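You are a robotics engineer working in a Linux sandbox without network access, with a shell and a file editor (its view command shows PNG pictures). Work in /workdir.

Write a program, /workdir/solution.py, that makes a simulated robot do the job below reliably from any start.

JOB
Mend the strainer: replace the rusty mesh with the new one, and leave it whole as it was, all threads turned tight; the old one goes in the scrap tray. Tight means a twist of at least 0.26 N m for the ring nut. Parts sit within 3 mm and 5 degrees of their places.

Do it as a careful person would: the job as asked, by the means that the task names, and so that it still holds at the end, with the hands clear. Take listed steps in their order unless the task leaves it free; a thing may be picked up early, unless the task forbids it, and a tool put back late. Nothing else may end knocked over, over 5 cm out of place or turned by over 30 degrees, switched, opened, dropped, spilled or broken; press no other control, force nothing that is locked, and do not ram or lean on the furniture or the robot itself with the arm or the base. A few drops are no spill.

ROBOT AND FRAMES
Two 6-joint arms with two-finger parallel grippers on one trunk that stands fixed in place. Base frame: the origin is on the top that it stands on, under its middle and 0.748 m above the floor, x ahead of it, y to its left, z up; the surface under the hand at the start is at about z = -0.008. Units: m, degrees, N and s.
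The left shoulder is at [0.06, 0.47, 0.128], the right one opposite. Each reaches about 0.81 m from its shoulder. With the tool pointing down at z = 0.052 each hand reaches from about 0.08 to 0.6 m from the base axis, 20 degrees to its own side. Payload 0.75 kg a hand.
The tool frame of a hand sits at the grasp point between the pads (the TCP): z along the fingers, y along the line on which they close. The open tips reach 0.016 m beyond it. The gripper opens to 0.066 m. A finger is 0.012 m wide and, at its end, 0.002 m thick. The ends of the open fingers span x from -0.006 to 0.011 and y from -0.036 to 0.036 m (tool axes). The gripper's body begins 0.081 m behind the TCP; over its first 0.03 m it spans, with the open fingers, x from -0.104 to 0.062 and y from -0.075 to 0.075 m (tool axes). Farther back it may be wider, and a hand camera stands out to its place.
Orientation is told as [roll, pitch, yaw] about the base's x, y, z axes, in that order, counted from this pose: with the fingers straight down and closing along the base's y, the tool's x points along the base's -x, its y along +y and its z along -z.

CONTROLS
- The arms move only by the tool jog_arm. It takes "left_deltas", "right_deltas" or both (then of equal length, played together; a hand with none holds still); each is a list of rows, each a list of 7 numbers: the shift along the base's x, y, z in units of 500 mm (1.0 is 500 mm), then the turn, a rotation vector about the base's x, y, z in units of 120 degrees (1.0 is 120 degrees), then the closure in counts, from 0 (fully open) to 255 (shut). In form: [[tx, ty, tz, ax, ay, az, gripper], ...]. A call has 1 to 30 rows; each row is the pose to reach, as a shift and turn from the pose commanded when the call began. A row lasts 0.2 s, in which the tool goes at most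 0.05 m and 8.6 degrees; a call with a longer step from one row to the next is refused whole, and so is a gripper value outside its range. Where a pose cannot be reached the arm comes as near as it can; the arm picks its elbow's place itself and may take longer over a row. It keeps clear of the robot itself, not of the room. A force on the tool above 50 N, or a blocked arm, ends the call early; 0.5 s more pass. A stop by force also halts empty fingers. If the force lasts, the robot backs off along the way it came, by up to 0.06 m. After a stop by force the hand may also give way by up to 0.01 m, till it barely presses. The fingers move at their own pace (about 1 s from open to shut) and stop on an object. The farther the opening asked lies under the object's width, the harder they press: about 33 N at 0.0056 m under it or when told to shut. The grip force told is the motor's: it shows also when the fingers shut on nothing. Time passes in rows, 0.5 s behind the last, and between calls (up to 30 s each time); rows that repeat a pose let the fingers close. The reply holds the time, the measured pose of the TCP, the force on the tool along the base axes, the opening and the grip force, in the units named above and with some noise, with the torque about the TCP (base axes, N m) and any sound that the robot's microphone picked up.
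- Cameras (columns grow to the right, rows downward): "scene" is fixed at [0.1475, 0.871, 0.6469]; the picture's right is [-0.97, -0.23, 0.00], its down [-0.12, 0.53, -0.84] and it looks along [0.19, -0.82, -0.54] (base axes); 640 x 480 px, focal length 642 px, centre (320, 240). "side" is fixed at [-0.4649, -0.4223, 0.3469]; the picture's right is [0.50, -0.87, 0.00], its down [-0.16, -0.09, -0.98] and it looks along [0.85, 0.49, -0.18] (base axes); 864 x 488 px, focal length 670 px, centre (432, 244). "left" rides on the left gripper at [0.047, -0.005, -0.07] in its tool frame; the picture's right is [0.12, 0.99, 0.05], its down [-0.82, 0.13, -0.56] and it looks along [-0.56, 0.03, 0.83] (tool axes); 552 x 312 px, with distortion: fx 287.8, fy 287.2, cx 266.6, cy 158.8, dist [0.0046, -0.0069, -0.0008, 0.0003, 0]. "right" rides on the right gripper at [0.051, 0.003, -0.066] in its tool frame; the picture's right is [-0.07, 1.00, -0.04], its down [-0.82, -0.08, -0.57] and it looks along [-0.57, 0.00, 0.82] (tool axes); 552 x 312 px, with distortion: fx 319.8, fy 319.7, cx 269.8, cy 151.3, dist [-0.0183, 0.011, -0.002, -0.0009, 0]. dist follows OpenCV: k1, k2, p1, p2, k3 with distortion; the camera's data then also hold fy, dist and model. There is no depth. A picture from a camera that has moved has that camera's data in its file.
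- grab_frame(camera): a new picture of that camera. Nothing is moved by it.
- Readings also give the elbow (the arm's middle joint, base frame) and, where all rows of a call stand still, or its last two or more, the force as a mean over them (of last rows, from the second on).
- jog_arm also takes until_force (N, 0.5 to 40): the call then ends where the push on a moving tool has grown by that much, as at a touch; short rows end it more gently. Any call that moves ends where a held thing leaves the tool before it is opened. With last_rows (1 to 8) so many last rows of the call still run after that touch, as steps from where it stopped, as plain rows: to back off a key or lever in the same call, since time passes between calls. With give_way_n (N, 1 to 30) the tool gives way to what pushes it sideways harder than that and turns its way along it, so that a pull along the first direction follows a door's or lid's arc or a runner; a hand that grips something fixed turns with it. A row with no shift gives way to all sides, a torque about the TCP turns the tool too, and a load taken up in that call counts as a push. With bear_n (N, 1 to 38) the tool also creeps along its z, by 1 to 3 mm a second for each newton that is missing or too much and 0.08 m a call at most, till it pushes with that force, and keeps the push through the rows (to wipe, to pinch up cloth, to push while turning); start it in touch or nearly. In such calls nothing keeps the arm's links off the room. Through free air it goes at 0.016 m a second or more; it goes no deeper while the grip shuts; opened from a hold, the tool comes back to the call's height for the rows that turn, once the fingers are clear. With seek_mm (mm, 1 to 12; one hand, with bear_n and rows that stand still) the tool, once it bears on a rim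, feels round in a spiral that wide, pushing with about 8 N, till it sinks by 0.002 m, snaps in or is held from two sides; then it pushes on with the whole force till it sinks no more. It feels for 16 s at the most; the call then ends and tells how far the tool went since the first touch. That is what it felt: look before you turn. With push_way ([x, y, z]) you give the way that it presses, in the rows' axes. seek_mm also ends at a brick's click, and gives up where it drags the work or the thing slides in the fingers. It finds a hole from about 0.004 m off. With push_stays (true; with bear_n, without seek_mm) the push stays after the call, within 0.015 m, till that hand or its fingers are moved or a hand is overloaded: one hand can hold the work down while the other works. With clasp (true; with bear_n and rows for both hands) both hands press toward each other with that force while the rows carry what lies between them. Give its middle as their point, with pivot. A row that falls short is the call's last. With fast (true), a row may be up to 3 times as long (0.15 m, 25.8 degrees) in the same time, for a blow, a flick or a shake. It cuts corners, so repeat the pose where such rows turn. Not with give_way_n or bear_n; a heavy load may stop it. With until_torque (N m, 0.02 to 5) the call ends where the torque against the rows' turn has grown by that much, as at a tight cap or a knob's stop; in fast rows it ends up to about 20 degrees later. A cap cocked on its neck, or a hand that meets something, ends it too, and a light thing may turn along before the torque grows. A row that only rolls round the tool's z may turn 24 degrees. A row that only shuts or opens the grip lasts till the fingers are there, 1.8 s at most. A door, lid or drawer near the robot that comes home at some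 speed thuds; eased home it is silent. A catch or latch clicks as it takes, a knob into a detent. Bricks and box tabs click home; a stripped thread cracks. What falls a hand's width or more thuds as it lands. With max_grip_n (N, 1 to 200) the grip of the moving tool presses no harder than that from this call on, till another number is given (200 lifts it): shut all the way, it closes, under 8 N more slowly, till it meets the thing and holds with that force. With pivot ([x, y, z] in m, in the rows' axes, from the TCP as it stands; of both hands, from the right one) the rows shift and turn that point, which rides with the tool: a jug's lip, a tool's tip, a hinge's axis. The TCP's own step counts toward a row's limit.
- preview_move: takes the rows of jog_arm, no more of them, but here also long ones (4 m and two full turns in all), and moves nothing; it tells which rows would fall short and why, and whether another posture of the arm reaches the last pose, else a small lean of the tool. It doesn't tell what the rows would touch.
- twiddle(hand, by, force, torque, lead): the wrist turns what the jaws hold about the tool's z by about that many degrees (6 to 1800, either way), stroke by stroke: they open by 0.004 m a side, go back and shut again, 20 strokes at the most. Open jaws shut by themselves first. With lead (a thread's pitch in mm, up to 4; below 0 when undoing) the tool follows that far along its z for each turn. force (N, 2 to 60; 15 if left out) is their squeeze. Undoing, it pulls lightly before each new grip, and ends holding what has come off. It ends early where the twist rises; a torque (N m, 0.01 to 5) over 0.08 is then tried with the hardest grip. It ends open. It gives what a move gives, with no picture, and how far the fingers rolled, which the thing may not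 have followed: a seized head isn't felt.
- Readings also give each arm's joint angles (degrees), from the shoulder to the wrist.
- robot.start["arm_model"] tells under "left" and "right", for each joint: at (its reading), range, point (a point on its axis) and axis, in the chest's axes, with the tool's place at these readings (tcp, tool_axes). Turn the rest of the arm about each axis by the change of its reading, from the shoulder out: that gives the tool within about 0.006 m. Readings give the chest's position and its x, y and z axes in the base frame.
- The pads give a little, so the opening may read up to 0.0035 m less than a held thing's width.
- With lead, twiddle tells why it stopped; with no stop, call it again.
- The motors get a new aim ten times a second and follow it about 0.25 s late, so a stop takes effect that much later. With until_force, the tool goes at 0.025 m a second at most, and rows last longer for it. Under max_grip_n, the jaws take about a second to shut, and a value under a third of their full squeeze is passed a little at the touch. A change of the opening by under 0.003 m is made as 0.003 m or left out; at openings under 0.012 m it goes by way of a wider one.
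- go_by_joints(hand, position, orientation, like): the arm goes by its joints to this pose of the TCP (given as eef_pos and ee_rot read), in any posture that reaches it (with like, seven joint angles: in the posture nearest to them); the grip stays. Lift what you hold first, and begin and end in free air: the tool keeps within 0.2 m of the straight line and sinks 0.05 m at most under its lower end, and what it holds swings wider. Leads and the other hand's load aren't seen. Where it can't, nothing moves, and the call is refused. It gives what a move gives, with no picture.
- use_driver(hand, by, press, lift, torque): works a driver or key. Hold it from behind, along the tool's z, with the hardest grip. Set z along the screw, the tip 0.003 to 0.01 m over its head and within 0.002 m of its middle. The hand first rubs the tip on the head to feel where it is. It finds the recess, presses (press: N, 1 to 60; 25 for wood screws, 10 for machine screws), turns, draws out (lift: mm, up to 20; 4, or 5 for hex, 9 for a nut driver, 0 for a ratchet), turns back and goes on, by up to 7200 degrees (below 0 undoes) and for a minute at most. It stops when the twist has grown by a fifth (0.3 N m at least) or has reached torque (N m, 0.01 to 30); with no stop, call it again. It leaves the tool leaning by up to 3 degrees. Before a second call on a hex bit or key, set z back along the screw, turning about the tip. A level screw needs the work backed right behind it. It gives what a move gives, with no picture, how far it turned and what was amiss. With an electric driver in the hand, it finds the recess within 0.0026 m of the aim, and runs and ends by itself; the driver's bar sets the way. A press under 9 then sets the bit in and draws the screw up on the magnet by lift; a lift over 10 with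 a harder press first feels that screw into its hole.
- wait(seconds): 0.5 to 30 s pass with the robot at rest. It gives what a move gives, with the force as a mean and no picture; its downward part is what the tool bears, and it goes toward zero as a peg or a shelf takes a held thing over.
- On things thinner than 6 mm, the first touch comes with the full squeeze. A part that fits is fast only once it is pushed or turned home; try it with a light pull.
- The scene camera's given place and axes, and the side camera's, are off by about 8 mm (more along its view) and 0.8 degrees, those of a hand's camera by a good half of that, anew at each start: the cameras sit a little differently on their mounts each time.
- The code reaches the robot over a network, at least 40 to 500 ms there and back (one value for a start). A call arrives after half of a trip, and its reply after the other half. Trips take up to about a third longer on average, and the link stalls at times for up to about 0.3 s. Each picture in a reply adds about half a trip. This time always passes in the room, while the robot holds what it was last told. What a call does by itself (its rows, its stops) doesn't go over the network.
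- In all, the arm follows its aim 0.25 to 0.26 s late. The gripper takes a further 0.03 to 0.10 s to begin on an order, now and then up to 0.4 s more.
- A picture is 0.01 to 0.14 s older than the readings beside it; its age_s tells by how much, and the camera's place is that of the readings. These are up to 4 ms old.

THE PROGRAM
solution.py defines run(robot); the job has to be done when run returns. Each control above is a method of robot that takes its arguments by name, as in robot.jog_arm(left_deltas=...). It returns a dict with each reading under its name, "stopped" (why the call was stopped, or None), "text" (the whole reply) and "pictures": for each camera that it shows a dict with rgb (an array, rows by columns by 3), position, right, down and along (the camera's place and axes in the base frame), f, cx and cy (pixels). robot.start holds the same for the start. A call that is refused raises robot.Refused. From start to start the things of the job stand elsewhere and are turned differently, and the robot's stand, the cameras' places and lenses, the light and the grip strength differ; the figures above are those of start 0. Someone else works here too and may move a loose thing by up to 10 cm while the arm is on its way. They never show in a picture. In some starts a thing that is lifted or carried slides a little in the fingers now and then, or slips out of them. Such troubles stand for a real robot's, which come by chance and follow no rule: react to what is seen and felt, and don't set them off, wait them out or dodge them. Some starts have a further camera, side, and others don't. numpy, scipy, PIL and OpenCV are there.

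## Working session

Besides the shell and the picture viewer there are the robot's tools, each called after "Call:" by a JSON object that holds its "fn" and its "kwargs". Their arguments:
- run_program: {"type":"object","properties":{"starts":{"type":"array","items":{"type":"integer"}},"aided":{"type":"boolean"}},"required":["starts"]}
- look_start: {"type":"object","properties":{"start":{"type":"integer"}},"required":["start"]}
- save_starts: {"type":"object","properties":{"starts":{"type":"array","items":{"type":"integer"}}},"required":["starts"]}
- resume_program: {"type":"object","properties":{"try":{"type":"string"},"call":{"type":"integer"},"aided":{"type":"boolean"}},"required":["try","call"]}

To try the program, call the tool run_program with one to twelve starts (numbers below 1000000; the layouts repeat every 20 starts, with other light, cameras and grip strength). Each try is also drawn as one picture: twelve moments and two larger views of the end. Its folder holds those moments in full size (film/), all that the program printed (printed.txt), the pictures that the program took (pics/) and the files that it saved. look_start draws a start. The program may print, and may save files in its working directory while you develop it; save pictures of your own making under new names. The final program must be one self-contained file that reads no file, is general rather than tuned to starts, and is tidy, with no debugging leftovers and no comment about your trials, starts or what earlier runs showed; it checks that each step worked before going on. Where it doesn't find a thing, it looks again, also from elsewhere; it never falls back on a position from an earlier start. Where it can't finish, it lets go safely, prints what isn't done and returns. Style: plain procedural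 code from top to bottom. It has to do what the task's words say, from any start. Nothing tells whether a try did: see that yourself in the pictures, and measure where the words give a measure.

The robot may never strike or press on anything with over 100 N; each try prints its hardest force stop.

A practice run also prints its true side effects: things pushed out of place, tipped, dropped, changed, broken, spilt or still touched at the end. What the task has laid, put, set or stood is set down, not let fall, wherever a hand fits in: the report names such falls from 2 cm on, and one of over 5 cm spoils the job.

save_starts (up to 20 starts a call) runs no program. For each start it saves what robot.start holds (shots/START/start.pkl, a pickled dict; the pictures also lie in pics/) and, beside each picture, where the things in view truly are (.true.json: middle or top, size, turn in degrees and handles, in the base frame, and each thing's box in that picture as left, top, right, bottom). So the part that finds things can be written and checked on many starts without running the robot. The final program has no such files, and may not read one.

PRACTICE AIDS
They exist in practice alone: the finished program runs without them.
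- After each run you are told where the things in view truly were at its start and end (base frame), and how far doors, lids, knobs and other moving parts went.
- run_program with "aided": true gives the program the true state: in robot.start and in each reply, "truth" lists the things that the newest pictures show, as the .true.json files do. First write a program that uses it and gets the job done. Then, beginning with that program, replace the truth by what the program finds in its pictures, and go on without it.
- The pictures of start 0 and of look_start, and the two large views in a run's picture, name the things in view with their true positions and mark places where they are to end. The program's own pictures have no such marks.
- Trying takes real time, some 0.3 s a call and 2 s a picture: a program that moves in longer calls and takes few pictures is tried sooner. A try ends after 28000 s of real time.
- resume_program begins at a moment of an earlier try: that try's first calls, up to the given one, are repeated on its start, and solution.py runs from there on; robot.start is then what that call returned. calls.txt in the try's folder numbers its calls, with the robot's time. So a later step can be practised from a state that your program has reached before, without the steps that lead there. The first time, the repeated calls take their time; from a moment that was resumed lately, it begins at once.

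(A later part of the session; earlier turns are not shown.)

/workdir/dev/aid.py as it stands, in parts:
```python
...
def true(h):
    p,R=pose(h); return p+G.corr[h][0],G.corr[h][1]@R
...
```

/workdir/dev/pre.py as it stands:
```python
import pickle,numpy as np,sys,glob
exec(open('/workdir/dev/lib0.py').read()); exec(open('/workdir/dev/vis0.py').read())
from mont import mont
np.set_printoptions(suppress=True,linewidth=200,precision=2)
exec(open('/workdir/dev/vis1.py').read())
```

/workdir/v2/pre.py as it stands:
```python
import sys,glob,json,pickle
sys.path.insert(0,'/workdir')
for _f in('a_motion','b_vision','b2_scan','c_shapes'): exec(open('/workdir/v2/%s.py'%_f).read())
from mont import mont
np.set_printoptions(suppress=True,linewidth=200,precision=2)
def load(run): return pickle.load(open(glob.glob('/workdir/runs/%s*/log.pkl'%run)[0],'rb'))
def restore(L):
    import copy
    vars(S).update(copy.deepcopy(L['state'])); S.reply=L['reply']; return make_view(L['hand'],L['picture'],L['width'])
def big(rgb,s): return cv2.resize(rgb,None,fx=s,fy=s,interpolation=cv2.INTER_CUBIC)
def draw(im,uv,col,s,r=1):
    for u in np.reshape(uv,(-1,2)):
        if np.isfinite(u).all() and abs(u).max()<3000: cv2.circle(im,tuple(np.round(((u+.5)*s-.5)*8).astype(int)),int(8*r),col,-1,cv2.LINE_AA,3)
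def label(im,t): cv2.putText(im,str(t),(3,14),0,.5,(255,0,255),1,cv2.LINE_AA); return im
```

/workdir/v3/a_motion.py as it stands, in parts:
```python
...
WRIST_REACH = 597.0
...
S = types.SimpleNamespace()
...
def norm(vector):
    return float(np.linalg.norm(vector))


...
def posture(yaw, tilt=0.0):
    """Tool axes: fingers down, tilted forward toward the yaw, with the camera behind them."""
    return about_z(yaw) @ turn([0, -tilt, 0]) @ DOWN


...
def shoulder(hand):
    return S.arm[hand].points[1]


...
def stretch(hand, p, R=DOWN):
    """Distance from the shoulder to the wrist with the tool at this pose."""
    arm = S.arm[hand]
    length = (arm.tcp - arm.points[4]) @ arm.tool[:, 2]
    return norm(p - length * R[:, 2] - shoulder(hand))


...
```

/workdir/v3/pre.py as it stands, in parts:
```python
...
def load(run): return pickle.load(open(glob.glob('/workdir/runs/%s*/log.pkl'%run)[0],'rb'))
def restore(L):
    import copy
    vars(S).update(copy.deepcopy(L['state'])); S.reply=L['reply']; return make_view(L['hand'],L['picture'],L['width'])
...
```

```bash
cd /workdir; cat v3/dbg.py v3/pre.py mk2.sh res.py; cat /tmp/t.py; ls runs | head -80
```

```text
import pickle, copy
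np.set_printoptions(suppress=True, precision=1, linewidth=200)
LOG = []
_look = look
def look(hand):
    r = S.robot.grab_frame(camera=hand)
    v = make_view(hand, r['pictures'][hand], opening(hand))
    LOG.append(dict(hand=hand, picture=v.picture, width=opening(hand), truth=r.get('truth'), reply={k: x for k, x in S.reply.items() if k not in ('pictures', 'truth', 'arm_model')}, tag=getattr(S, 'tag', ''),
                    state=copy.deepcopy({k: x for k, x in vars(S).items() if k not in ('robot', 'reply')})))
    return v
MOVES = []
_play = play
def play(hand, poses, **options):
    q0, l0 = read_joints(hand), lead(hand)
    ok = _play(hand, poses, **options)
    import sys
    MOVES.append(dict(hand=hand, q0=q0, l0=l0, q1=read_joints(hand), l1=lead(hand), n=len(poses), t=S.reply['t'], F=S.reply[hand + '_contact_force'], T=S.reply[hand + '_ft_torque'], by=sys._getframe(1).f_code.co_name, up=sys._getframe(2).f_code.co_name, w=opening(hand), heard=S.reply.get('heard'), stopped=S.reply['stopped'], p=place(hand)))
    if S.reply['stopped'] or S.reply.get('heard'): print('   !!', S.reply['t'], hand, S.reply['stopped'], S.reply.get('heard'))
    return ok
def thing(r, n):
    return [t for t in r['truth'] if t['name'] == n][0]
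def rep(h, tag=''):
    r = S.reply; R = tool_axes(h)
    print(tag, 't', r['t'], place(h) - S.head.get(h, 0), Rotation.from_matrix(R @ DOWN).as_euler('xyz', degrees=True), 'F', r[h + '_contact_force'], 'T', r[h + '_ft_torque'], 'w', r[h + '_width'], 'g', r[h + '_gripper_force'], r['stopped'] or '', r.get('heard', ''))
def peek(names, cams=('side',)):
    seen = set()
    for cam in cams:
        r = S.robot.grab_frame(camera=cam)
        for t in r['truth']:
            if any(n in t['name'] for n in names) and t['name'] not in seen: seen.add(t['name']); print('    T', t['name'], t['centre'], t['yaw'], t['tilt'], t['foot_top_z'])
def state():
    print('STATE', repr({k: getattr(S, k) for k in ('lean', 'head', 'heading', 'mount', 'told_mount')}).replace('array', 'np.array')) if 0 else None
def run(robot):
    try: main(robot)
    finally: pickle.dump(LOG, open('log.pkl', 'wb')); pickle.dump(MOVES, open('moves.pkl', 'wb'))
import sys,glob,json,pickle
sys.path.insert(0,'/workdir')
for _f in('a_motion','b_vision','c_shapes','d_room','e_find','f_handle','g_job'): exec(open('/workdir/v3/%s.py'%_f).read())
from mont import mont
np.set_printoptions(suppress=True,linewidth=200,precision=2)
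def load(run): return pickle.load(open(glob.glob('/workdir/runs/%s*/log.pkl'%run)[0],'rb'))
def restore(L):
    import copy
    vars(S).update(copy.deepcopy(L['state'])); S.reply=L['reply']; return make_view(L['hand'],L['picture'],L['width'])
def big(rgb,s): return cv2.resize(rgb,None,fx=s,fy=s,interpolation=cv2.INTER_CUBIC)
def draw(im,uv,col,s,r=1):
    for u in np.reshape(uv,(-1,2)):
        if np.isfinite(u).all() and abs(u).max()<3000: cv2.circle(im,tuple(np.round(((u+.5)*s-.5)*8).astype(int)),int(8*r),col,-1,cv2.LINE_AA,3)
def label(im,t): cv2.putText(im,str(t),(3,14),0,.5,(255,0,255),1,cv2.LINE_AA); return im
cat v2/a_motion.py v2/b_vision.py v2/b2_scan.py v2/c_shapes.py v2/dbg.py v2/state.py v2/xlib.py v2/$1.py > solution.py; python3 -m py_compile solution.py
import sys,glob,pickle,base64,os,zlib
run,i=sys.argv[1],int(sys.argv[2])
d=glob.glob('/workdir/runs/%s*'%run)[0]; L=pickle.load(open(d+'/log.pkl','rb'))
l=L[i]; st=dict(l['state']); st['reply']=l['reply']
c=[x.split() for x in open(d+'/calls.txt')]; c=min((x for x in c if x[0].isdigit()),key=lambda x:abs(float(x[1])-l['reply']['t']))
open('/workdir/v2/state.py','w').write("import base64,zlib\ndef resume(robot):\n    vars(S).update(pickle.loads(zlib.decompress(base64.b64decode(%r)))); S.robot=robot\n"%base64.b64encode(zlib.compress(pickle.dumps(st))).decode())
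print(os.path.basename(d),'call',c,l['tag'],l['reply']['t'],len(L))
exec(open('/workdir/v3/pre.py').read())
import time
for n in (41,42,43,46,48,49,52,53,54,55,56,59)[int(sys.argv[1])::2]:
    L=load('021_start%d'%n); T={}
    for l in L:
        for t in l['truth']: T[t['name']]=t
    foot=lambda k:np.r_[T[k]['centre'][:2],T[k]['foot_top_z'][0]]*1000
    S.white={l['hand']:white_of(l['picture']) for l in L[:2]}; S.stack={name: SEATS[name] for name in ("head", "ring", "bowl", "knob")}; S.mirages=[]
    for i,l in enumerate(L):
        v=restore(l); t=time.time(); f=detect_head(v); s='%d %d '%(n,i)
        if f: s+='head %.2f %.2f d%.0f '%(f.score,f.seen,norm(f.origin-foot('strainer head')))
        p=detect_tray(v)
        if p is not None: s+='tray d%.0f '%norm((p-foot('scrap tray'))[:2])
        f=detect_part(v,'new mesh',spots_at(v,[270,110],0)[0],v.eye[2])
        vis='new mesh' in T and lookup(~v.hidden,pixels_of(v,np.array(T['new mesh']['centre'])*1000))
        if f: s+='mesh %.2f %.2f %s d%.0f '%(f.score,f.seen,'up' if f.axes[2,2]>.5 else 'lying',norm((f.origin+27*f.axes[:,2]-foot('new mesh'))[:2]) if 'new mesh' in T else 999)
        print(s,'VIS' if vis else '','%.0fs'%(time.time()-t))
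003_start0
004_start0
005_start0
006_start0
007_start0
008_start0
009_start0
009_start1
009_start2
010_start0
010_start1
010_start2
011_start0
011_start3
011_start4
012_start0
013_start0
014_start0
015_start0
016_start0
017_start0
018_start0
019_start0
020_start0
021_start41
021_start42
021_start43
021_start46
021_start48
021_start49
021_start52
021_start53
021_start54
021_start55
021_start56
021_start59
```

View /workdir/start0/pics/000_scene.png

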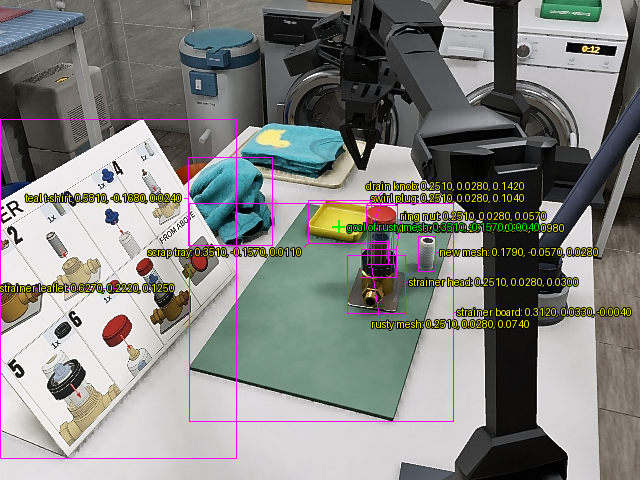

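```bash
cd /workdir; cat v2/xlib.py; for i in 1 2 3 4 5 6 7; do echo "#### x$i"; cat v2/x$i.py; done; cat mont.py
```

```text
def level(yaw=0): return about_z(yaw) @ DOWN
def at(h,z,dx=0,dy=0): return S.head[h]+[dx,dy,z]
def st(*n): return {k:SEATS[k] for k in ('head',)+n}
def servo(h,stack,z,R,n=2,tag=''):
    settle(h,at(h,z),R,across=1.5,tries=3)
    for i in range(n):
        f=sight_head(h,stack); e=place(h)-at(h,z); print('   servo',tag,z,e,round(f.match,2),f.count,turn_of(S.lean[h]))
        if norm(e[:2])<.9 and abs(e[2])<2: break
        settle(h,at(h,z),R)
def lower(h,z,f=6.5,d=2.5):
    slacken(h,1); o=[]
    while place(h)[2]>S.head[h][2]+z:
        nudge(h,[0,0,-d],rest=1); o.append('%.1f/%.1f/%.1f'%(S.aim[h][0][2]-place(h)[2],place(h)[2]-S.head[h][2],support(h)))
        if support(h)>f: break
    print('  lower',*o); rep(h,'low')
def pull(h,mm,d=3):
    slacken(h,-1); o=[]
    for k in range(int(mm/d)):
        nudge(h,[0,0,d],rest=1); o.append('%.1f/%.1f/%.1f%s'%(S.aim[h][0][2]-place(h)[2],place(h)[2]-S.head[h][2],support(h),S.reply.get('heard','')))
    print('  pull',*o); rep(h,'pulled')
def put(h,dx,dy,z,zup,R):
    glide(h,np.r_[place(h)[:2],S.head[h][2]+zup],R,step=15); S.tag='carry'; look(h); glide(h,at(h,zup,dx,dy),R); glide(h,at(h,z+9,dx,dy),R); lower(h,z-12); S.tag='put'; look(h); slacken(h); p=place(h); grip(h,0); S.tag='letgo'; look(h)
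    glide(h,p+[0,0,45],R,step=10); S.tag='putup'; look(h); glide(h,at(h,zup,dx,dy),R); S.tag='puthigh'; look(h); S.tag=''
    return p
def pick(h,stack,guess,zg,R,hover=35,**kw):
    o=np.array(guess,float); sp=(4,4,2,.5,.5,.01)
    for z in(zg+hover,zg+12,zg):
        settle(h,o+z*UP,R,across=1.2 if z>zg else .7); f=track(look(h),stack,o,np.eye(3),sp,pivot=zg-10); print('  pick',z,f.origin-o,f.axes[:,2]*57,round(f.match,2),f.count); o=f.origin; sp=(1.5,1.5,1,.3,.3,.01)
    if norm((place(h)-o)[:2])>1: settle(h,o+zg*UP,R)
    slacken(h); S.held=(tool_axes(h).T@(o-place(h)),tool_axes(h).T); grip(h,255,**kw); rep(h,'picked'); return o
def inhand(h,stack,pivot,sp=(1.5,1.5,1.5,2,2,.01)):
    v=look(h); f=track(v,stack,v.tcp+v.tool@S.held[0],v.tool@S.held[1],sp,pivot=pivot)
    S.held=(v.tool.T@(f.origin-v.tcp),v.tool.T@f.axes); print('  inhand',S.held[0],S.held[1][:,2]*57,round(f.match,2),f.count); return v
def held_pose(h,v=None):
    p,R=place(h),tool_axes(h); return p+R@S.held[0],R@S.held[1]
def over(h,stack,seen,foot,pivot,V,n=3,tol=.6):
    for i in range(n+1):
        R=turn(np.degrees(np.cross(V@S.held[1][:,2],UP)))@V
        settle(h,at(h,foot)-R@S.held[0],R,across=tol,tries=4)
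        v=inhand(h,stack,pivot,(.7,.7,.7,1,1,.01)); f=sight_head(h,seen,view=v); o,A=held_pose(h); e=o-at(h,foot); print('   over',foot,e,A[:,2]*57,round(f.match,2),f.count,turn_of(S.lean[h]))
        if norm(e[:2])<tol+.1 and abs(e[2])<2.5: break
def sink(h,foot,f=8,d=2.,V=DOWN,spot=None):
    R=turn(np.degrees(np.cross(V@S.held[1][:,2],UP)))@V; spot=(at(h,foot)-R@S.held[0])[:2] if spot is None else spot; o=[]
    for k in range(60):
        creep(h,np.r_[spot,place(h)[2]-d],R,support(h)>5); e=held_pose(h)[0]-S.head[h]; o.append('%.1f,%.1f,%.1f/%.0f%s'%(*e,support(h),S.reply.get('heard','')))
        if support(h)>f or e[2]<foot or S.reply['stopped']: break
    print('  sink',*o); rep(h,'sunk')
#### x1
def main(robot):
    begin(robot); h='left'; V=level()
    for k in HANDS: calibrate(k,robot.start['pictures'][k])
    hd=thing(robot.start,'strainer head'); S.head[h]=np.r_[hd['centre'][:2],hd['foot_top_z'][0]]*1000+[6,12,0]; S.heading[h]=hd['yaw']
    glide('right',[250,-250,200],V)
    glide(h,at(h,200,-50),V); f=sight_head(h,st('ring','bowl','knob'),(6,6,4,3,3,3)); print(f.match,turn_of(S.lean[h]),S.head)
    servo(h,st('ring','bowl','knob'),175,V); servo(h,st('ring','bowl','knob'),152,V)
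    slacken(h); grip(h,255); rep(h); pull(h,15)
    print('KNOB',put(h,100,170,18,190,V))
    glide(h,at(h,175),V); servo(h,st('ring','bowl'),120,V); servo(h,st('ring','bowl'),77,V,3)
    slacken(h); roll(h,-170); rep(h)
    for k in range(5):
        grip(h,255); rep(h,'grip'); roll(h,270); rep(h); peek(['ring','head'])
        grip(h,0); roll(h,-270 if k<4 else -100)
    peek(['ring','head','bowl']); rep(h); look(h)
    glide(h,at(h,130),V,step=10); servo(h,st('bowl'),120,V); slacken(h); grip(h,255); rep(h,'bowl'); S.tag='bowlgrip'; look(h)
    pull(h,24); peek(['ring','head','bowl','plug','rusty'])
    glide(h,at(h,160),V,step=5); rep(h); peek(['ring','head','bowl','plug','rusty'])
    glide(h,at(h,205),V,step=5); rep(h); peek(['ring','head','bowl','plug','rusty']); 
    print('BOWL',put(h,10,170,70,205,V)); peek(['ring','head','bowl','plug','rusty'],('scene',))
    S.tag='plug'
    glide(h,at(h,190,-40),V); look(h); servo(h,st(),150,V); servo(h,st(),120,V)
#### x2
def main(robot):
    resume(robot); h='left'; V=level()
    slacken(h); grip(h,255); rep(h,'plug'); S.tag='pluggrip'; look(h)
    pull(h,15); peek(['head','plug','rusty'])
    print('PLUG',put(h,60,105,27,150,V)); peek(['plug'],('scene',))
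    S.tag='mesh'; glide(h,at(h,150),V); servo(h,st('mesh'),130,V); servo(h,st('mesh'),100,V)
    slacken(h); grip(h,255); rep(h,'mesh'); S.tag='meshgrip'; look(h); pull(h,21); peek(['head','rusty'])
    glide(h,at(h,140),V,step=10); S.tag='meshup'; look(h); 
    print('MESH',put(h,110,20,54,140,V)); peek(['rusty'],('scene',))
    S.tag='neck'; glide(h,at(h,130,-30),V); sight_head(h,st()); servo(h,st(),110,V,1); servo(h,st(),80,V,1)
    glide(h,at(h,80,-30),V); sight_head(h,st()); glide(h,at(h,130,-30),V)
    d=(np.array(thing(robot.grab_frame(camera='side'),'new mesh')['centre'])-[.251,.031,0])*1000
    S.tag='new'; glide(h,at(h,130,d[0]-30,d[1]),V); look(h); settle(h,at(h,90,d[0],d[1]),V); v=look(h)
    f=track(v,{'mesh':0},at(h,0,d[0],d[1]),np.eye(3),(4,4,2,1,1,.01),pivot=40); print(f.origin-S.head[h],f.axes[:,2]*57,f.match,d)
#### x3
def main(robot):
    resume(robot); h='left'; V=level()
    RL=turn([-90,0,0])@DOWN; RR=turn([90,0,0])@DOWN
    for k in range(2): glide('left',np.array([190,55,215.]),RL); rep('left'); print(S.reply['left_joint angles'],lead('left'))
    for k in range(2): glide('right',np.array([165,-90,215.]),RR); rep('right'); print(S.reply['right_joint angles'],lead('right'))
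    S.tag='hand'; look('left'); look('right'); peek(['plug','rusty'],('side','scene'))
    settle('right',np.array([175,-65,215.]),RR); look('right'); rep('right')
#### x4
def main(robot):
    resume(robot); V=level(); h='right'
    RL=turn([-90,0,0])@DOWN; RR=turn([90,0,0])@DOWN
    pl,Rl=read_pose('left'); o=pl+75*Rl[:,2]; A=Rl@DOWN; K={'mesh':0,'plug':47}
    v=look(h); c=scan(v,K,o,A,40); f=track(v,K,c[0][1],A,(2,2,8,5,5,.01))
    for d in (-12,5,14):
        z=f.axes[:,2]; R=turn(np.degrees(np.cross(RR[:,2],z)))@RR
        settle(h,f.origin+d*z,R,across=1.5,height=1.5,tries=3); v=look(h); f=track(v,K,f.origin,f.axes,(2,2,3,2,2,.01)); print(d,v.tool.T@(f.origin-v.tcp),v.tool.T@f.axes[:,2]*57,f.match,f.count)
    slacken(h); slacken('left'); rep('left'); rep(h); grip(h,255); rep('left'); rep(h,'gripped'); look(h); peek(['plug','rusty'])
    for k in range(12):
        nudge(h,-3*z,rest=1); rep(h); rep('left','      L')
        if S.reply.get('heard') or S.reply['stopped']: break
    look(h); peek(['plug','rusty'])
    glide(h,place(h)-30*z,R,step=10); rep(h); rep('left'); look(h); look('left'); peek(['plug','rusty'])
    glide(h,np.array([220,-200,215.]),V); rep(h); glide('left',np.array([230,150,200.]),V); rep('left'); S.tag='after'; look('left'); look(h); peek(['plug','rusty'])
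#### x5
def main(robot):
    resume(robot); V=level(); h='right'
    S.head[h]=np.array([251,31,0.]); S.tag='tray'
    glide(h,[300,-170,130],V); look(h); glide(h,[351,-160,100],V); look(h); glide(h,[351,-160,62],V); lower(h,25); peek(['rusty']); slacken(h); p=place(h); grip(h,60); glide(h,p+[0,0,50],V,step=10); look(h); peek(['rusty'])
    glide(h,[280,-290,220],V); grip(h,0)
    h='left'; S.tag=''
    pp=put(h,60,105,27,150,V); peek(['plug'],('scene',))
    glide(h,at(h,150,-30),V); sight_head(h,st('neck','post'))
    g=at(h,0,179-251,-57-31); S.tag='new'; glide(h,g+[-20,0,120],V); v=look(h); c=scan(v,{'mesh':0},g,np.eye(3),40); print([(round(s,2),p-g) for s,p in c[:3]])
    grip(h,70); pick(h,{'mesh':0},c[0][1],43,V); inhand(h,{'mesh':0},43)
    glide(h,place(h)+[0,0,75],V,step=10); inhand(h,{'mesh':0},43); peek(['new'])
    S.tag='fitmesh'; over(h,{'mesh':0},st('neck'),72,43,V,1,1.5); over(h,{'mesh':0},st('neck'),65,43,V); peek(['new','head'])
    sink(h,40,8); inhand(h,{'mesh':0},43); peek(['new','head']); slacken(h); p=place(h); grip(h,70); glide(h,p+[0,0,45],V,step=10); S.tag='meshon'; look(h); peek(['new','head'])
    glide(h,at(h,150),V); glide(h,np.r_[pp[:2],150],V); S.tag='pickplug'; pick(h,{'plug':0},np.r_[pp[:2],S.head[h][2]],28.5,V); inhand(h,{'plug':0},15)
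    glide(h,place(h)+[0,0,125],V,step=20); inhand(h,{'plug':0},15); peek(['plug'],('scene',))
    S.tag='fitplug'; over(h,{'plug':0},st('neck','mesh'),112,15,V,1,1.5); over(h,{'plug':0},st('neck','mesh'),105,15,V); peek(['new','head','plug'])
    sink(h,85,22); inhand(h,{'plug':0},15); peek(['new','head','plug']); slacken(h); p=place(h); grip(h,70); glide(h,p+[0,0,35],V,step=10); S.tag='plugon'; look(h); peek(['new','head','plug'])
    look(h)
#### x6
def main(robot):
    resume(robot); V=level(); h='left'; grip(h,0); K={'bowl':0,'ring':0}
    glide(h,at(h,160),V); g=at(h,0,10,174); S.tag='pickbowl'; glide(h,g+[-20,0,160],V); v=look(h); c=scan(v,K,g,np.eye(3),40); print([(round(s,2),p-g) for s,p in c[:3]])
    pick(h,K,c[0][1],70,V,hover=55); inhand(h,{'bowl':0},70)
    glide(h,place(h)+[0,0,140],V,step=15); K={'bowl':0,'ring':-3}; inhand(h,K,70); peek(['bowl','ring'],('scene',))
    S.tag='fitbowl'; over(h,K,st(),128,70,V,1,1.5); over(h,K,st(),122,70,V); peek(['bowl','ring','head'])
    sink(h,70,8,5); over(h,K,st(),68,70,V); peek(['bowl','ring','head']); sink(h,40,12,2); inhand(h,{'bowl':0},70); peek(['bowl','ring','head'])
    slacken(h); grip(h,0); S.tag='bowlon'; sight_head(h,st('bowl')); peek(['bowl','ring','head'])
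    K=dict(st('bowl'),ring=53); servo(h,K,100,V); servo(h,K,82,V,3); slacken(h); roll(h,100); S.tag='screw'; look(h)
    for k in range(4):
        grip(h,255); rep(h,'grip'); nudge(h,[0,0,-6],rest=1); rep(h,'down')
        for j in range(6):
            roll(h,-45,step=15); print('    ',round(lead(h)[5],2),S.reply[h+'_ft_torque'][2],round(support(h)),round(place(h)[2]-S.head[h][2],1),S.reply.get('heard',''))
            if abs(lead(h)[5])>1.5: break
        peek(['ring','head'])
        if abs(lead(h)[5])>1.5: look(h); return
        slacken(h); grip(h,0); roll(h,270); look(h)
#### x7
def tq(h):
    nudge(h,[0,0,0],rest=3); return S.reply[h+'_ft_torque'][2]
def yaws():
    r=S.robot.grab_frame(camera='side'); return thing(r,'ring nut')['yaw'],thing(r,'strainer head')['yaw'],thing(r,'strainer head')['centre'][:2]
def main(robot):
    resume(robot); V=level(); h='left'
    grip(h,255); rep(h,'grip')
    for j in range(25):
        roll(h,-8,step=4); T=S.reply[h+'_ft_torque'][2]; print('  a ',round(read_joints(h)[5],1),round(lead(h)[5],2),T,round(support(h)),S.reply.get('heard',''),yaws() if j%2 else '')
        if T>.2: break
    for j in range(12):
        roll(h,-2); T=S.reply[h+'_ft_torque'][2]; print('  b ',round(read_joints(h)[5],1),round(lead(h)[5],2),T,tq(h),round(support(h)),S.reply.get('heard',''),yaws())
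        if T>.55: break
    print(S.reply['text']); look(h)
    nudge(h,[0,0,-12],rest=1); rep(h)
    for j in range(8):
        roll(h,-2); T=S.reply[h+'_ft_torque'][2]; print('  c ',round(read_joints(h)[5],1),round(lead(h)[5],2),T,tq(h),round(support(h)),S.reply.get('heard',''),yaws())
        if T>.65: break
    look(h)
    for j in range(14):
        roll(h,2); T=S.reply[h+'_ft_torque'][2]; print('  d ',round(read_joints(h)[5],1),round(lead(h)[5],2),T,round(support(h)),S.reply.get('heard',''),yaws() if j%2 else '')
import sys
from PIL import Image, ImageDraw
def mont(files,cols,scale=1.0,out='/tmp/m.png',crop=None):
    ims=[Image.open(f).convert('RGB') if isinstance(f,str) else Image.fromarray(f) for f in files]
    if crop: ims=[i.crop(crop) for i in ims]
    ims=[i.resize((int(i.width*scale),int(i.height*scale)),Image.LANCZOS) for i in ims]
    w=max(i.width for i in ims);h=max(i.height for i in ims)
    W=Image.new('RGB',(w*cols,h*((len(ims)+cols-1)//cols)))
    for k,i in enumerate(ims):
        if isinstance(files[k],str): ImageDraw.Draw(i).text((2,2),files[k].split('/')[-1],fill=(255,0,255))
        W.paste(i,(w*(k%cols),h*(k//cols)))
    W.save(out)
if __name__=='__main__':
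    mont(sys.argv[3:],int(sys.argv[1]),float(sys.argv[2]))
```

```bash
cd /workdir; cat > /tmp/t2.py <<'E'
exec(open('/workdir/v3/pre.py').read())
L=load('021_start41'); restore(L[0])
print(shoulder('left'),shoulder('right'),(S.arm['left'].tcp-S.arm['left'].points[4])@S.arm['left'].tool[:,2])
for z in (40,80,120,160,200,220,240,260,300):
    print(z,[max(r for r in range(200,800) if stretch('left',np.array([60,470-r,z]),posture(-90,t))<WRIST_REACH) for t in (0,5,10,20,45)])
st=pickle.load(open('/workdir/shots/0/start.pkl','rb')); print(st['arm_model']['left']['range'], st.keys())
print(L[0]['truth'][:3])
E
python3 /tmp/t2.py; cat runs/019_start0/printed.txt | cut -c1-600 | head -60; cat tab.py
```

```text
[(0.29, array([ 0. , -1.3,  0. ])), (0.1, array([-12.6,  -1.8,   0. ])), (0.07, array([28.7,  0.7,  0. ]))]
  pick 125 [ 0.  -1.4  0.3] [ 0.   0.8 57. ] 0.62 171
  pick 82 [0.1 0.8 0.7] [ 0.2  0.7 57. ] 0.6 172
  pick 70 [0.3 0.3 0.1] [ 0.2  0.7 57. ] 0.67 169
picked t 581.8 [  8.4 171.9  71.7] [-0.   0.1 -0.1] F [-1.7, 1.1, 0.5] T [-0.01, -0.03, 0.02] w 0.0381 g 32.8  
  inhand [-2.4 -0.2 70.4] [  0.4  -0.1 -57. ] 0.64 78
  inhand [-2.   0.4 70.8] [  0.   -0.6 -57. ] 0.64 163
    T strainer bowl [0.266, 0.204, 0.187] -88.0 1 [0.139, 0.235]
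    T ring nut [0.266, 0.204, 0.146] 178.0 1 [0.135, 0.156]
  inhand [-1.8  0.4 70.8] [ -0.1  -0.5 -57. ] 0.64 163
   over 128 [ 0.7 -0.4 -3.4] [-0.2 -0.1 57. ] 0.55 188 [ 1.5 -3.7  0. ]
  inhand [-1.9  0.4 70.8] [ -0.   -0.5 -57. ] 0.66 163
   over 128 [ 0.1 -1.1 -0.1] [ 0.   0.2 57. ] 0.59 189 [ 1.6 -3.7  0. ]
  inhand [-2.1  0.3 70.7] [  0.1  -0.5 -57. ] 0.63 163
   over 122 [-0.1 -0.1 -0.6] [ 0.2 -0.3 57. ] 0.56 190 [ 1.6 -3.6  0. ]
    T strainer bowl [0.251, 0.031, 0.168] -88.0 1 [0.12, 0.216]
    T ring nut [0.251, 0.031, 0.127] 178.0 1 [0.117, 0.137]
    T strainer head [0.251, 0.031, 0.03] -89.0 0 [0.0, 0.06]
  sink 0.2,-0.5,113.2/0 0.0,-0.8,106.2/0 -0.2,0.2,99.0/0 -0.2,0.4,92.1/-0 0.2,-1.2,90.0/1 -0.2,0.4,82.8/-0 -1.8,-1.0,78.2/1 -2.1,-0.3,73.0/1 0.1,-1.2,66.9/1
sunk t 610.0 [ -1.9  -0.8 137.6] [-0.6  0.1 -0.1] F [1.3, -1.3, 0.9] T [0.1, 0.1, 0.0] w 0.0381 g 32.5  
  inhand [-2.   0.4 70.7] [  0.   -0.5 -57. ] 0.59 163
   over 68 [ 0.7 -0.9 -1.3] [-0.2  0.4 57. ] 0.66 183 [ 1.6 -3.8  0. ]
  inhand [-2.3  0.3 70.8] [  0.2  -0.4 -57. ] 0.56 162
   over 68 [-0.1  0.   0.1] [ 0.1  0.2 57. ] 0.59 185 [ 1.5 -4.1  0. ]
    T strainer bowl [0.251, 0.03, 0.116] -88.0 1 [0.068, 0.164]
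    T ring nut [0.251, 0.03, 0.074] 178.0 1 [0.065, 0.084]
    T strainer head [0.251, 0.031, 0.03] -89.0 0 [0.0, 0.06]
  sink -0.4,-0.6,64.9/0 -0.0,-1.1,63.6/0 0.0,0.1,60.3/0 -0.7,1.1,59.3/0 -1.3,-1.0,55.7/1 0.3,-0.9,54.0/1 -0.1,-0.3,51.4/4 0.1,-0.7,51.3/9 0.2,-0.7,51.3/7 0.1,-0.7,51.1/6 0.1,-0.8,51.1/10 -0.5,-0.3,50.6/17
sunk t 632.5 [ -2.6   0.2 121.4] [-0.6  0.1 -0.3] F [-0.2, -0.7, 17.2] T [0.03, -0.09, -0.04] w 0.0375 g 30.3  
  inhand [-2.2 -0.5 70.5] [ -0.2   0.2 -57. ] 0.63 78
    T strainer bowl [0.252, 0.03, 0.098] -84.0 0 [0.05, 0.146]
    T ring nut [0.251, 0.031, 0.063] -178.0 0 [0.053, 0.072]
    T strainer head [0.251, 0.031, 0.03] -89.0 0 [0.0, 0.06]
    T strainer bowl [0.251, 0.03, 0.098] -84.0 0 [0.05, 0.145]
    T ring nut [0.251, 0.03, 0.063] -178.0 0 [0.053, 0.072]
    T strainer head [0.251, 0.03, 0.03] -89.0 0 [0.0, 0.06]
   servo  100 [ 0.4  0.2 -1.7] 0.58 318 [ 1.7 -4.   0. ]
   servo  82 [-0.2 -1.2 -0.2] 0.62 221 [ 1.9 -3.8  0. ]
   servo  82 [ 0.1 -0.9  2.1] 0.58 240 [ 1.9 -3.9  0. ]
   servo  82 [0.5 0.1 0.6] 0.66 228 [ 1.9 -4.   0. ]
grip t 657.0 [-0.4 -0.3 81.7] [-0.1  0.3 99.5] F [0.4, 1.0, 0.3] T [-0.04, 0.14, -0.01] w 0.0555 g 33.3  
down t 658.4 [-0.3 -0.3 81.6] [-0.1  0.5 99.6] F [0.1, 1.9, 10.8] T [0.18, 0.21, -0.02] w 0.0555 g 32.7  
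     -0.94 0.02 10 81.4 
     -0.46 0.02 1 81.2 
     -0.64 0.05 -1 81.0 
     -0.79 0.06 0 80.8 
     -0.79 0.05 0 80.3 
     -1.11 0.06 1 80.1 
    T ring nut [0.251, 0.03, 0.061] -88.0 0 [0.052, 0.071]
    T strainer head [0.251, 0.03, 0.03] -89.0 0 [0.0, 0.061]
grip t 675.2 [-0.3 -0.9 80. ] [ -0.5   0.6 100.4] F [1.1, -2.7, 1.1] T [0.07, 0.0, 0.01] w 0.0552 g 32.9  
down t 676.6 [-0.3 -0.9 79.9] [ -0.5   0.9 100.4] F [1.8, 0.6, 9.8] T [0.19, 0.17, -0.02] w 0.0552 g 33.3  
     -0.78 0.04 8 79.5 
     -0.58 0.06 10 79.4 
     -0.62 0.0 3 79.2 
     -0.42 0.04 0 79.0 
     -0.92 0.07 0 78.7 
     -0.93 0.06 1 78.5 
    T ring nut [0.25, 0.03, 0.06] 2.0 0 [0.05, 0.07]
    T strainer head [0.25, 0.03, 0.031] -90.0 0 [0.0, 0.061]
import json,glob,os
for s in range(20,40):
    T={}
    for f in glob.glob(f'shots/{s}/pics/*.true.json'):
        for t in json.load(open(f))['things']: T[t['name']]=t
    sc=json.load(open(f'shots/{s}/pics/000_scene.json'))
    o=f"{s} side={int(os.path.exists(f'shots/{s}/pics/000_side.png'))} "
    for n in ['strainer head','new mesh','scrap tray','strainer board','strainer leaflet','drain knob']:
        t=T.get(n)
        if t: o+=f"{n[-5:]} {t['centre'][:2]} {t['yaw']:.0f} "+(f"z{t['foot_top_z']} t{t['tilt']} " if n in('new mesh','drain knob') else '')
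        else: o+=n+' NONE '
    print(o)
    print('      ',[n for n in T if n not in('strainer head','new mesh','scrap tray','strainer board','strainer leaflet','drain knob','scrap','swirl plug','rusty mesh','ring nut','strainer bowl')])Traceback (most recent call last):
  File "/tmp/t2.py", line 2, in <module>
    L=load('021_start41'); restore(L[0])
                           ~~~~~~~^^^^^^
  File "<string>", line 9, in restore
  File "<string>", line 134, in make_view
AttributeError: 'types.SimpleNamespace' object has no attribute 'white'
```

```bash
cd /workdir; sed -i "s/; restore(L\[0\])/; vars(S).update(L[0]['state'])/" /tmp/t2.py; python3 /tmp/t2.py; cat runs/018_start0/printed.txt | cut -c1-700 | head -60
```

```text
[ 59.8 470.  128. ] [  59.8 -470.   128. ] 199.81129737540692
40 [586, 603, 621, 656, 735]
80 [577, 594, 612, 648, 730]
120 [565, 583, 601, 637, 723]
160 [550, 567, 586, 623, 712]
200 [531, 549, 567, 605, 698]
220 [520, 538, 557, 595, 690]
240 [509, 526, 545, 584, 681]
260 [496, 514, 533, 572, 672]
300 [467, 485, 504, 544, 649]
[[-175.0, 175.0], [-104.0, 70.0], [0.0, 0.0], [2.0, 178.0], [-175.0, 175.0], [-105.0, 126.0], [-175.0, 175.0]] dict_keys(['stopped', 'text', 't', 'left_eef_pos', 'left_ee_rot', 'left_contact_force', 'left_ft_torque', 'left_width', 'left_gripper_force', 'left_joint angles', 'left_elbow', 'right_eef_pos', 'right_ee_rot', 'right_contact_force', 'right_ft_torque', 'right_width', 'right_gripper_force', 'right_joint angles', 'right_elbow', 'chest position', 'chest axes', 'pictures', 'arm_model'])
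[{'name': 'new mesh', 'centre': [0.253, -0.095, 0.035], 'size': [0.025, 0.025, 0.055], 'yaw': 156.0, 'tilt': 0, 'foot_top_z': [0.008, 0.063]}, {'name': 'swirl plug', 'centre': [0.211, 0.106, 0.112], 'size': [0.029, 0.029, 0.022], 'yaw': -94.0, 'tilt': 0, 'foot_top_z': [0.101, 0.123]}, {'name': 'strainer bowl', 'centre': [0.211, 0.106, 0.105], 'size': [0.047, 0.047, 0.095], 'yaw': -94.0, 'tilt': 0, 'foot_top_z': [0.058, 0.153]}]
  lower 3.2/61.2/1.5 2.5/59.4/1.8 2.9/56.5/2.1 3.4/53.5/1.5 3.7/50.7/2.0 3.9/48.0/1.4 3.8/45.6/2.7 1.6/45.3/9.3
low t 401.7 [ 102.8 -189.4   45.3] [ 0.5 -0.3  0.1] F [1.1, 1.1, 9.3] T [-0.23, 0.15, -0.01] w 0.0236 g 33.3  
    T rusty mesh [0.352, -0.153, 0.032] 82.0 178 [0.004, 0.06]
    T rusty mesh [0.352, -0.152, 0.032] 82.0 180 [0.004, 0.059]
  lower 3.4/36.2/1.4 1.6/35.5/1.3 1.4/33.2/1.1 1.6/30.5/1.3 1.3/28.3/2.4 -1.2/28.3/8.5
low t 425.6 [ 64.7 103.2  28.3] [-0.4 -0.4  0.1] F [-1.3, 1.5, 8.5] T [0.19, 0.22, -0.02] w 0.0136 g 34.0  
    T swirl plug [0.317, 0.137, 0.011] -85.0 0 [0.0, 0.022]
[(0.42, array([3.1, 0. , 0. ])), (0.1, array([16. , 33.1,  0. ])), (0.09, array([28.6,  1.1,  0. ]))]
  pick 78 [-1.7 -0.7  2.1] [-0.   0.1 57. ] 0.89 105
  pick 55 [0.1 0.2 0.4] [-0.3  0.1 57. ] 0.79 105
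  pick 43 [-0.3  0.1  0.2] [-0.3  0.1 57. ] 0.82 105
picked t 460.9 [-71.8 -87.5  41.3] [-0.   0.2  0. ] F [0.8, -2.1, 0.7] T [0.02, 0.0, -0.02] w 0.0232 g 32.8  
  inhand [-1.2 -0.  38.8] [  0.8   0.1 -57. ] 0.87 67
  inhand [-1.2 -0.  38.9] [  0.8   0.1 -57. ] 0.85 67
    T new mesh [0.18, -0.055, 0.098] 171.0 1 [0.07, 0.125]
  inhand [-1.2  0.1 38.9] [  0.7  -0.  -57. ] 0.8 66
   over 72 [ 1.   1.7 -1.9] [ 0.  -0.2 57. ] 0.58 273 [ 1.7 -3.8  0. ]
  inhand [-1.1  0.  38.9] [  0.7  -0.  -57. ] 0.79 66
   over 72 [0.7 1.  0.1] [ 0.2 -0.1 57. ] 0.67 276 [ 1.7 -3.8  0. ]
  inhand [-1.1 -0.2 38.9] [  0.7   0.2 -57. ] 0.85 66
   over 65 [-0.1  0.4 -2.7] [ 0.2 -0.3 57. ] 0.62 267 [ 1.7 -3.8  0. ]
  inhand [-1.3 -0.2 38.9] [  0.8   0.2 -57. ] 0.85 66
   over 65 [0.1 0.1 0.3] [-0.1  0.1 57. ] 0.61 269 [ 1.7 -3.7  0. ]
    T new mesh [0.252, 0.032, 0.091] 170.0 1 [0.064, 0.119]
    T strainer head [0.251, 0.031, 0.03] -89.0 0 [0.0, 0.06]
  sink 0.3,0.5,64.8/0 0.9,-0.3,64.8/1 1.6,-1.1,64.2/2 1.7,-1.4,61.5/2 1.7,-1.5,61.5/3 1.8,-1.8,60.7/5 1.9,-1.2,59.0/11
sunk t 489.9 [ 0.9 -0.7 98. ] [-0.5  0.4  0. ] F [0.4, -0.5, 11.1] T [0.3, 0.07, 0.02] w 0.0232 g 33.0  
  inhand [ 0.6  0.4 38.7] [ -2.6  -0.9 -56.9] 0.83 69
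    T new mesh [0.254, 0.03, 0.085] 168.0 4 [0.057, 0.113]
    T strainer head [0.251, 0.031, 0.03] -89.0 0 [0.0, 0.06]
    T new mesh [0.252, 0.031, 0.074] 165.0 0 [0.046, 0.101]
    T strainer head [0.251, 0.031, 0.03] -89.0 0 [0.0, 0.06]
  pick 63.5 [ 1.1  0.  -7.3] [-0.2 -0.1 57. ] 0.91 64
  pick 40.5 [0.5 0.4 1.6] [-0.1 -0.  57. ] 0.8 64
  pick 28.5 [-0.2  0.   0.9] [ 0. -0. 57.] 0.77 64
picked t 519.0 [ 66.  105.3  25.5] [ 0.3  0.5 -0.2] F [-0.1, -0.9, 1.0] T [0.09, 0.05, -0.04] w 0.027 g 32.9  
  inhand [ 2.2 -0.2 26. ] [  0.    0.5 -57. ] 0.74 47
  inhand [ 3.1 -0.6 23.9] [ -0.3   1.8 -57. ] 0.74 47
    T swirl plug [0.317, 0.141, 0.133] -84.0 1 [0.122, 0.144]
  inhand [ 3.  -0.7 24.1] [ -0.6   2.  -57. ] 0.62 47
   over 112 [-0.7 -0.4 -0.7] [ 0.5 -0.2 57. ] 0.59 347 [ 1.5 -3.6  0. ]
  inhand [ 3.1 -0.8 24. ] [ -0.4   2.3 -57. ] 0.64 47
   over 105 [ 0.1 -0.4  1.4] [-0.   0.2 57. ] 0.6 343 [ 1.4 -3.6  0. ]
    T new mesh [0.252, 0.031, 0.074] 165.0 0 [0.046, 0.101]
    T swirl plug [0.252, 0.031, 0.116] -84.0 2 [0.105, 0.128]
    T strainer head [0.251, 0.031, 0.03] -89.0 0 [0.0, 0.06]
  sink 0.3,-1.1,105.1/2 0.5,-1.4,103.0/2 0.3,-0.6,101.2/1 0.5,-1.4,100.3/9 0.2,-0.9,96.8/8 0.4,-1.4,96.3/11 0.7,-1.2,96.1/10 0.7,-1.4,95.7/9 0.9,-1.8,94.5/16 0.9,-1.9,94.4/18 1.0,-1.9,94.4/18 1.0,-1.9,94.2/19 1.1,-2.0,94.1/21 1.1,-2.1,94.0/22
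sunk t 549.5 [  3.8  -1.6 118. ] [ 0.7 -1.  -0.1] F [-0.5, 1.0, 22.1] T [0.27, 0.12, -0.02] w 0.027 g 33.3  
  inhand [ 3.  -0.7 24.3] [ -0.6   2.5 -56.9] 0.73 44
    T new mesh [0.252, 0.03, 0.074] 165.0 1 [0.046, 0.102]
    T swirl plug [0.253, 0.029, 0.104] -83.0 1 [0.093, 0.116]
    T strainer head [0.251, 0.031, 0.03] -89.0 0 [0.0, 0.06]
    T new mesh [0.252, 0.031, 0.074] 165.0 0 [0.046, 0.101]
    T swirl plug [0.252, 0.03, 0.104] -83.0 0 [0.093, 0.115]
    T strainer head [0.251, 0.031, 0.03] -89.0 0 [0.0, 0.06]
```

```bash
cd /workdir; cat > /tmp/t3.py <<'E'
import json,glob,os,numpy as np
for s in range(0,40):
    T={}
    for f in glob.glob(f'shots/{s}/pics/*.true.json'):
        for t in json.load(open(f))['things']: T[t['name']]=t
    h=T.get('strainer head') or T.get('drain knob')
    if not h: print(s,'none'); continue
    p=np.array(h['centre'][:2])*1000; m=T.get('new mesh'); b=T.get('strainer board')
    print(s,p.astype(int),int(h['yaw']),'L',int(np.linalg.norm(p-[60,470])),'R',int(np.linalg.norm(p-[60,-470])),'mast',int(np.linalg.norm(p)),'mesh',m and (np.array(m['centre'][:2])*1000-p).astype(int),m and m['tilt'],'board',b and (np.array(b['centre'][:2])*1000-p).astype(int),b and b['yaw'],b and b['size'])
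E
python3 /tmp/t3.py
```

```text
0 [251  28] -91 L 481 R 533 mast 252 mesh [-72 -85] 0 board [61  5] -95.0 [0.5, 0.3, 0.008]
1 [211 106] -94 L 394 R 595 mast 236 mesh [  42 -201] 0 board [71 -7] -79.0 [0.5, 0.3, 0.008]
2 [199 -47] -109 L 535 R 445 mast 204 mesh [-54  89] 0 board [64 15] -100.0 [0.5, 0.3, 0.008]
3 [259  61] -91 L 454 R 567 mast 266 mesh [-89   6] 0 board [57  0] -85.0 [0.5, 0.3, 0.008]
4 [239   8] -105 L 495 R 510 mast 239 mesh [ -68 -188] 0 board [63  6] -96.0 [0.5, 0.3, 0.008]
5 [200  42] -102 L 450 R 530 mast 204 mesh [ -78 -227] 0 board [ 63 -14] -102.0 [0.5, 0.3, 0.008]
6 [236  73] -76 L 434 R 570 mast 247 mesh [-58 -97] 0 board [ 56 -11] -90.0 [0.5, 0.3, 0.008]
7 [205  88] -102 L 408 R 576 mast 223 mesh [ -74 -153] 0 board [ 54 -12] -91.0 [0.5, 0.3, 0.008]
8 [171 -37] -83 L 519 R 447 mast 174 mesh [ -65 -135] 0 board [65 17] -84.0 [0.5, 0.3, 0.008]
9 [210  35] -97 L 460 R 526 mast 212 mesh [-168 -139] 90 board [ 55 -14] -103.0 [0.5, 0.3, 0.008]
10 [220  69] -92 L 431 R 562 mast 230 mesh [  21 -157] 0 board [54 10] -82.0 [0.5, 0.3, 0.008]
11 [207 -16] -88 L 507 R 477 mast 207 mesh [ -96 -153] 0 board [51 -3] -101.0 [0.5, 0.3, 0.008]
12 [158  30] -101 L 450 R 509 mast 160 mesh [-151 -131] 90 board [ 64 -13] -101.0 [0.5, 0.3, 0.008]
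13 [163  27] -101 L 454 R 507 mast 165 mesh [-65  54] 0 board [69 -1] -101.0 [0.5, 0.3, 0.008]
14 [288 -43] -100 L 561 R 484 mast 291 mesh [-99 -78] 0 board [55 24] -93.0 [0.5, 0.3, 0.008]
15 [169 -26] -98 L 507 R 457 mast 170 mesh [ -72 -216] 0 board [64 -9] -98.0 [0.5, 0.3, 0.008]
16 [204  78] -79 L 417 R 566 mast 218 mesh [-67 -31] 0 board [63 13] -79.0 [0.5, 0.3, 0.008]
17 [215  12] -84 L 483 R 506 mast 215 mesh [ -45 -218] 0 board [ 59 -11] -90.0 [0.5, 0.3, 0.008]
18 [217  47] -85 L 451 R 540 mast 222 mesh [ -33 -229] 0 board [56 -6] -87.0 [0.5, 0.3, 0.008]
19 [264 -16] -88 L 527 R 497 mast 264 mesh [ -61 -148] 0 board [ 49 -13] -96.0 [0.5, 0.3, 0.008]
20 [251  28] -91 L 481 R 533 mast 252 mesh [-72 -85] 0 board [61  5] -95.0 [0.5, 0.3, 0.008]
21 [211 106] -94 L 394 R 595 mast 236 mesh [  42 -201] 0 board [71 -7] -79.0 [0.5, 0.3, 0.008]
22 [199 -47] -109 L 535 R 445 mast 204 mesh [-54  89] 0 board [64 15] -100.0 [0.5, 0.3, 0.008]
23 [259  61] -91 L 454 R 567 mast 266 mesh [-89   6] 0 board [57  0] -85.0 [0.5, 0.3, 0.008]
24 [239   8] -105 L 495 R 510 mast 239 mesh [ -68 -188] 0 board [63  6] -96.0 [0.5, 0.3, 0.008]
25 [200  42] -102 L 450 R 530 mast 204 mesh [ -78 -227] 0 board [ 63 -14] -102.0 [0.5, 0.3, 0.008]
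26 [236  73] -76 L 434 R 570 mast 247 mesh [-58 -97] 0 board [ 56 -11] -90.0 [0.5, 0.3, 0.008]
27 [205  88] -102 L 408 R 576 mast 223 mesh [ -74 -153] 0 board [ 54 -12] -91.0 [0.5, 0.3, 0.008]
28 [171 -37] -83 L 519 R 447 mast 174 mesh [ -65 -135] 0 board [65 17] -84.0 [0.5, 0.3, 0.008]
29 [210  35] -97 L 460 R 526 mast 212 mesh [-167 -139] 90 board [ 55 -14] -103.0 [0.5, 0.3, 0.008]
30 [220  69] -92 L 431 R 562 mast 230 mesh [  21 -157] 0 board [54 10] -82.0 [0.5, 0.3, 0.008]
31 [207 -16] -88 L 507 R 477 mast 207 mesh [ -96 -153] 0 board [51 -3] -101.0 [0.5, 0.3, 0.008]
32 [158  30] -101 L 450 R 509 mast 160 mesh [-156 -122] 90 board [ 64 -13] -101.0 [0.5, 0.3, 0.008]
33 [163  27] -101 L 454 R 507 mast 165 mesh [-65  54] 0 board [69 -1] -101.0 [0.5, 0.3, 0.008]
34 [288 -43] -100 L 561 R 484 mast 291 mesh [-99 -78] 0 board [55 24] -93.0 [0.5, 0.3, 0.008]
35 [169 -26] -98 L 507 R 457 mast 170 mesh [ -72 -216] 0 board [64 -9] -98.0 [0.5, 0.3, 0.008]
36 [204  78] -79 L 417 R 566 mast 218 mesh [-67 -31] 0 board [63 13] -79.0 [0.5, 0.3, 0.008]
37 [215  12] -84 L 483 R 506 mast 215 mesh [ -45 -218] 0 board [ 59 -11] -90.0 [0.5, 0.3, 0.008]
38 [217  46] -85 L 452 R 539 mast 221 mesh [ -33 -228] 0 board [56 -5] -87.0 [0.5, 0.3, 0.008]
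39 [264 -16] -88 L 527 R 497 mast 264 mesh [ -61 -148] 0 board [ 49 -13] -96.0 [0.5, 0.3, 0.008]
```

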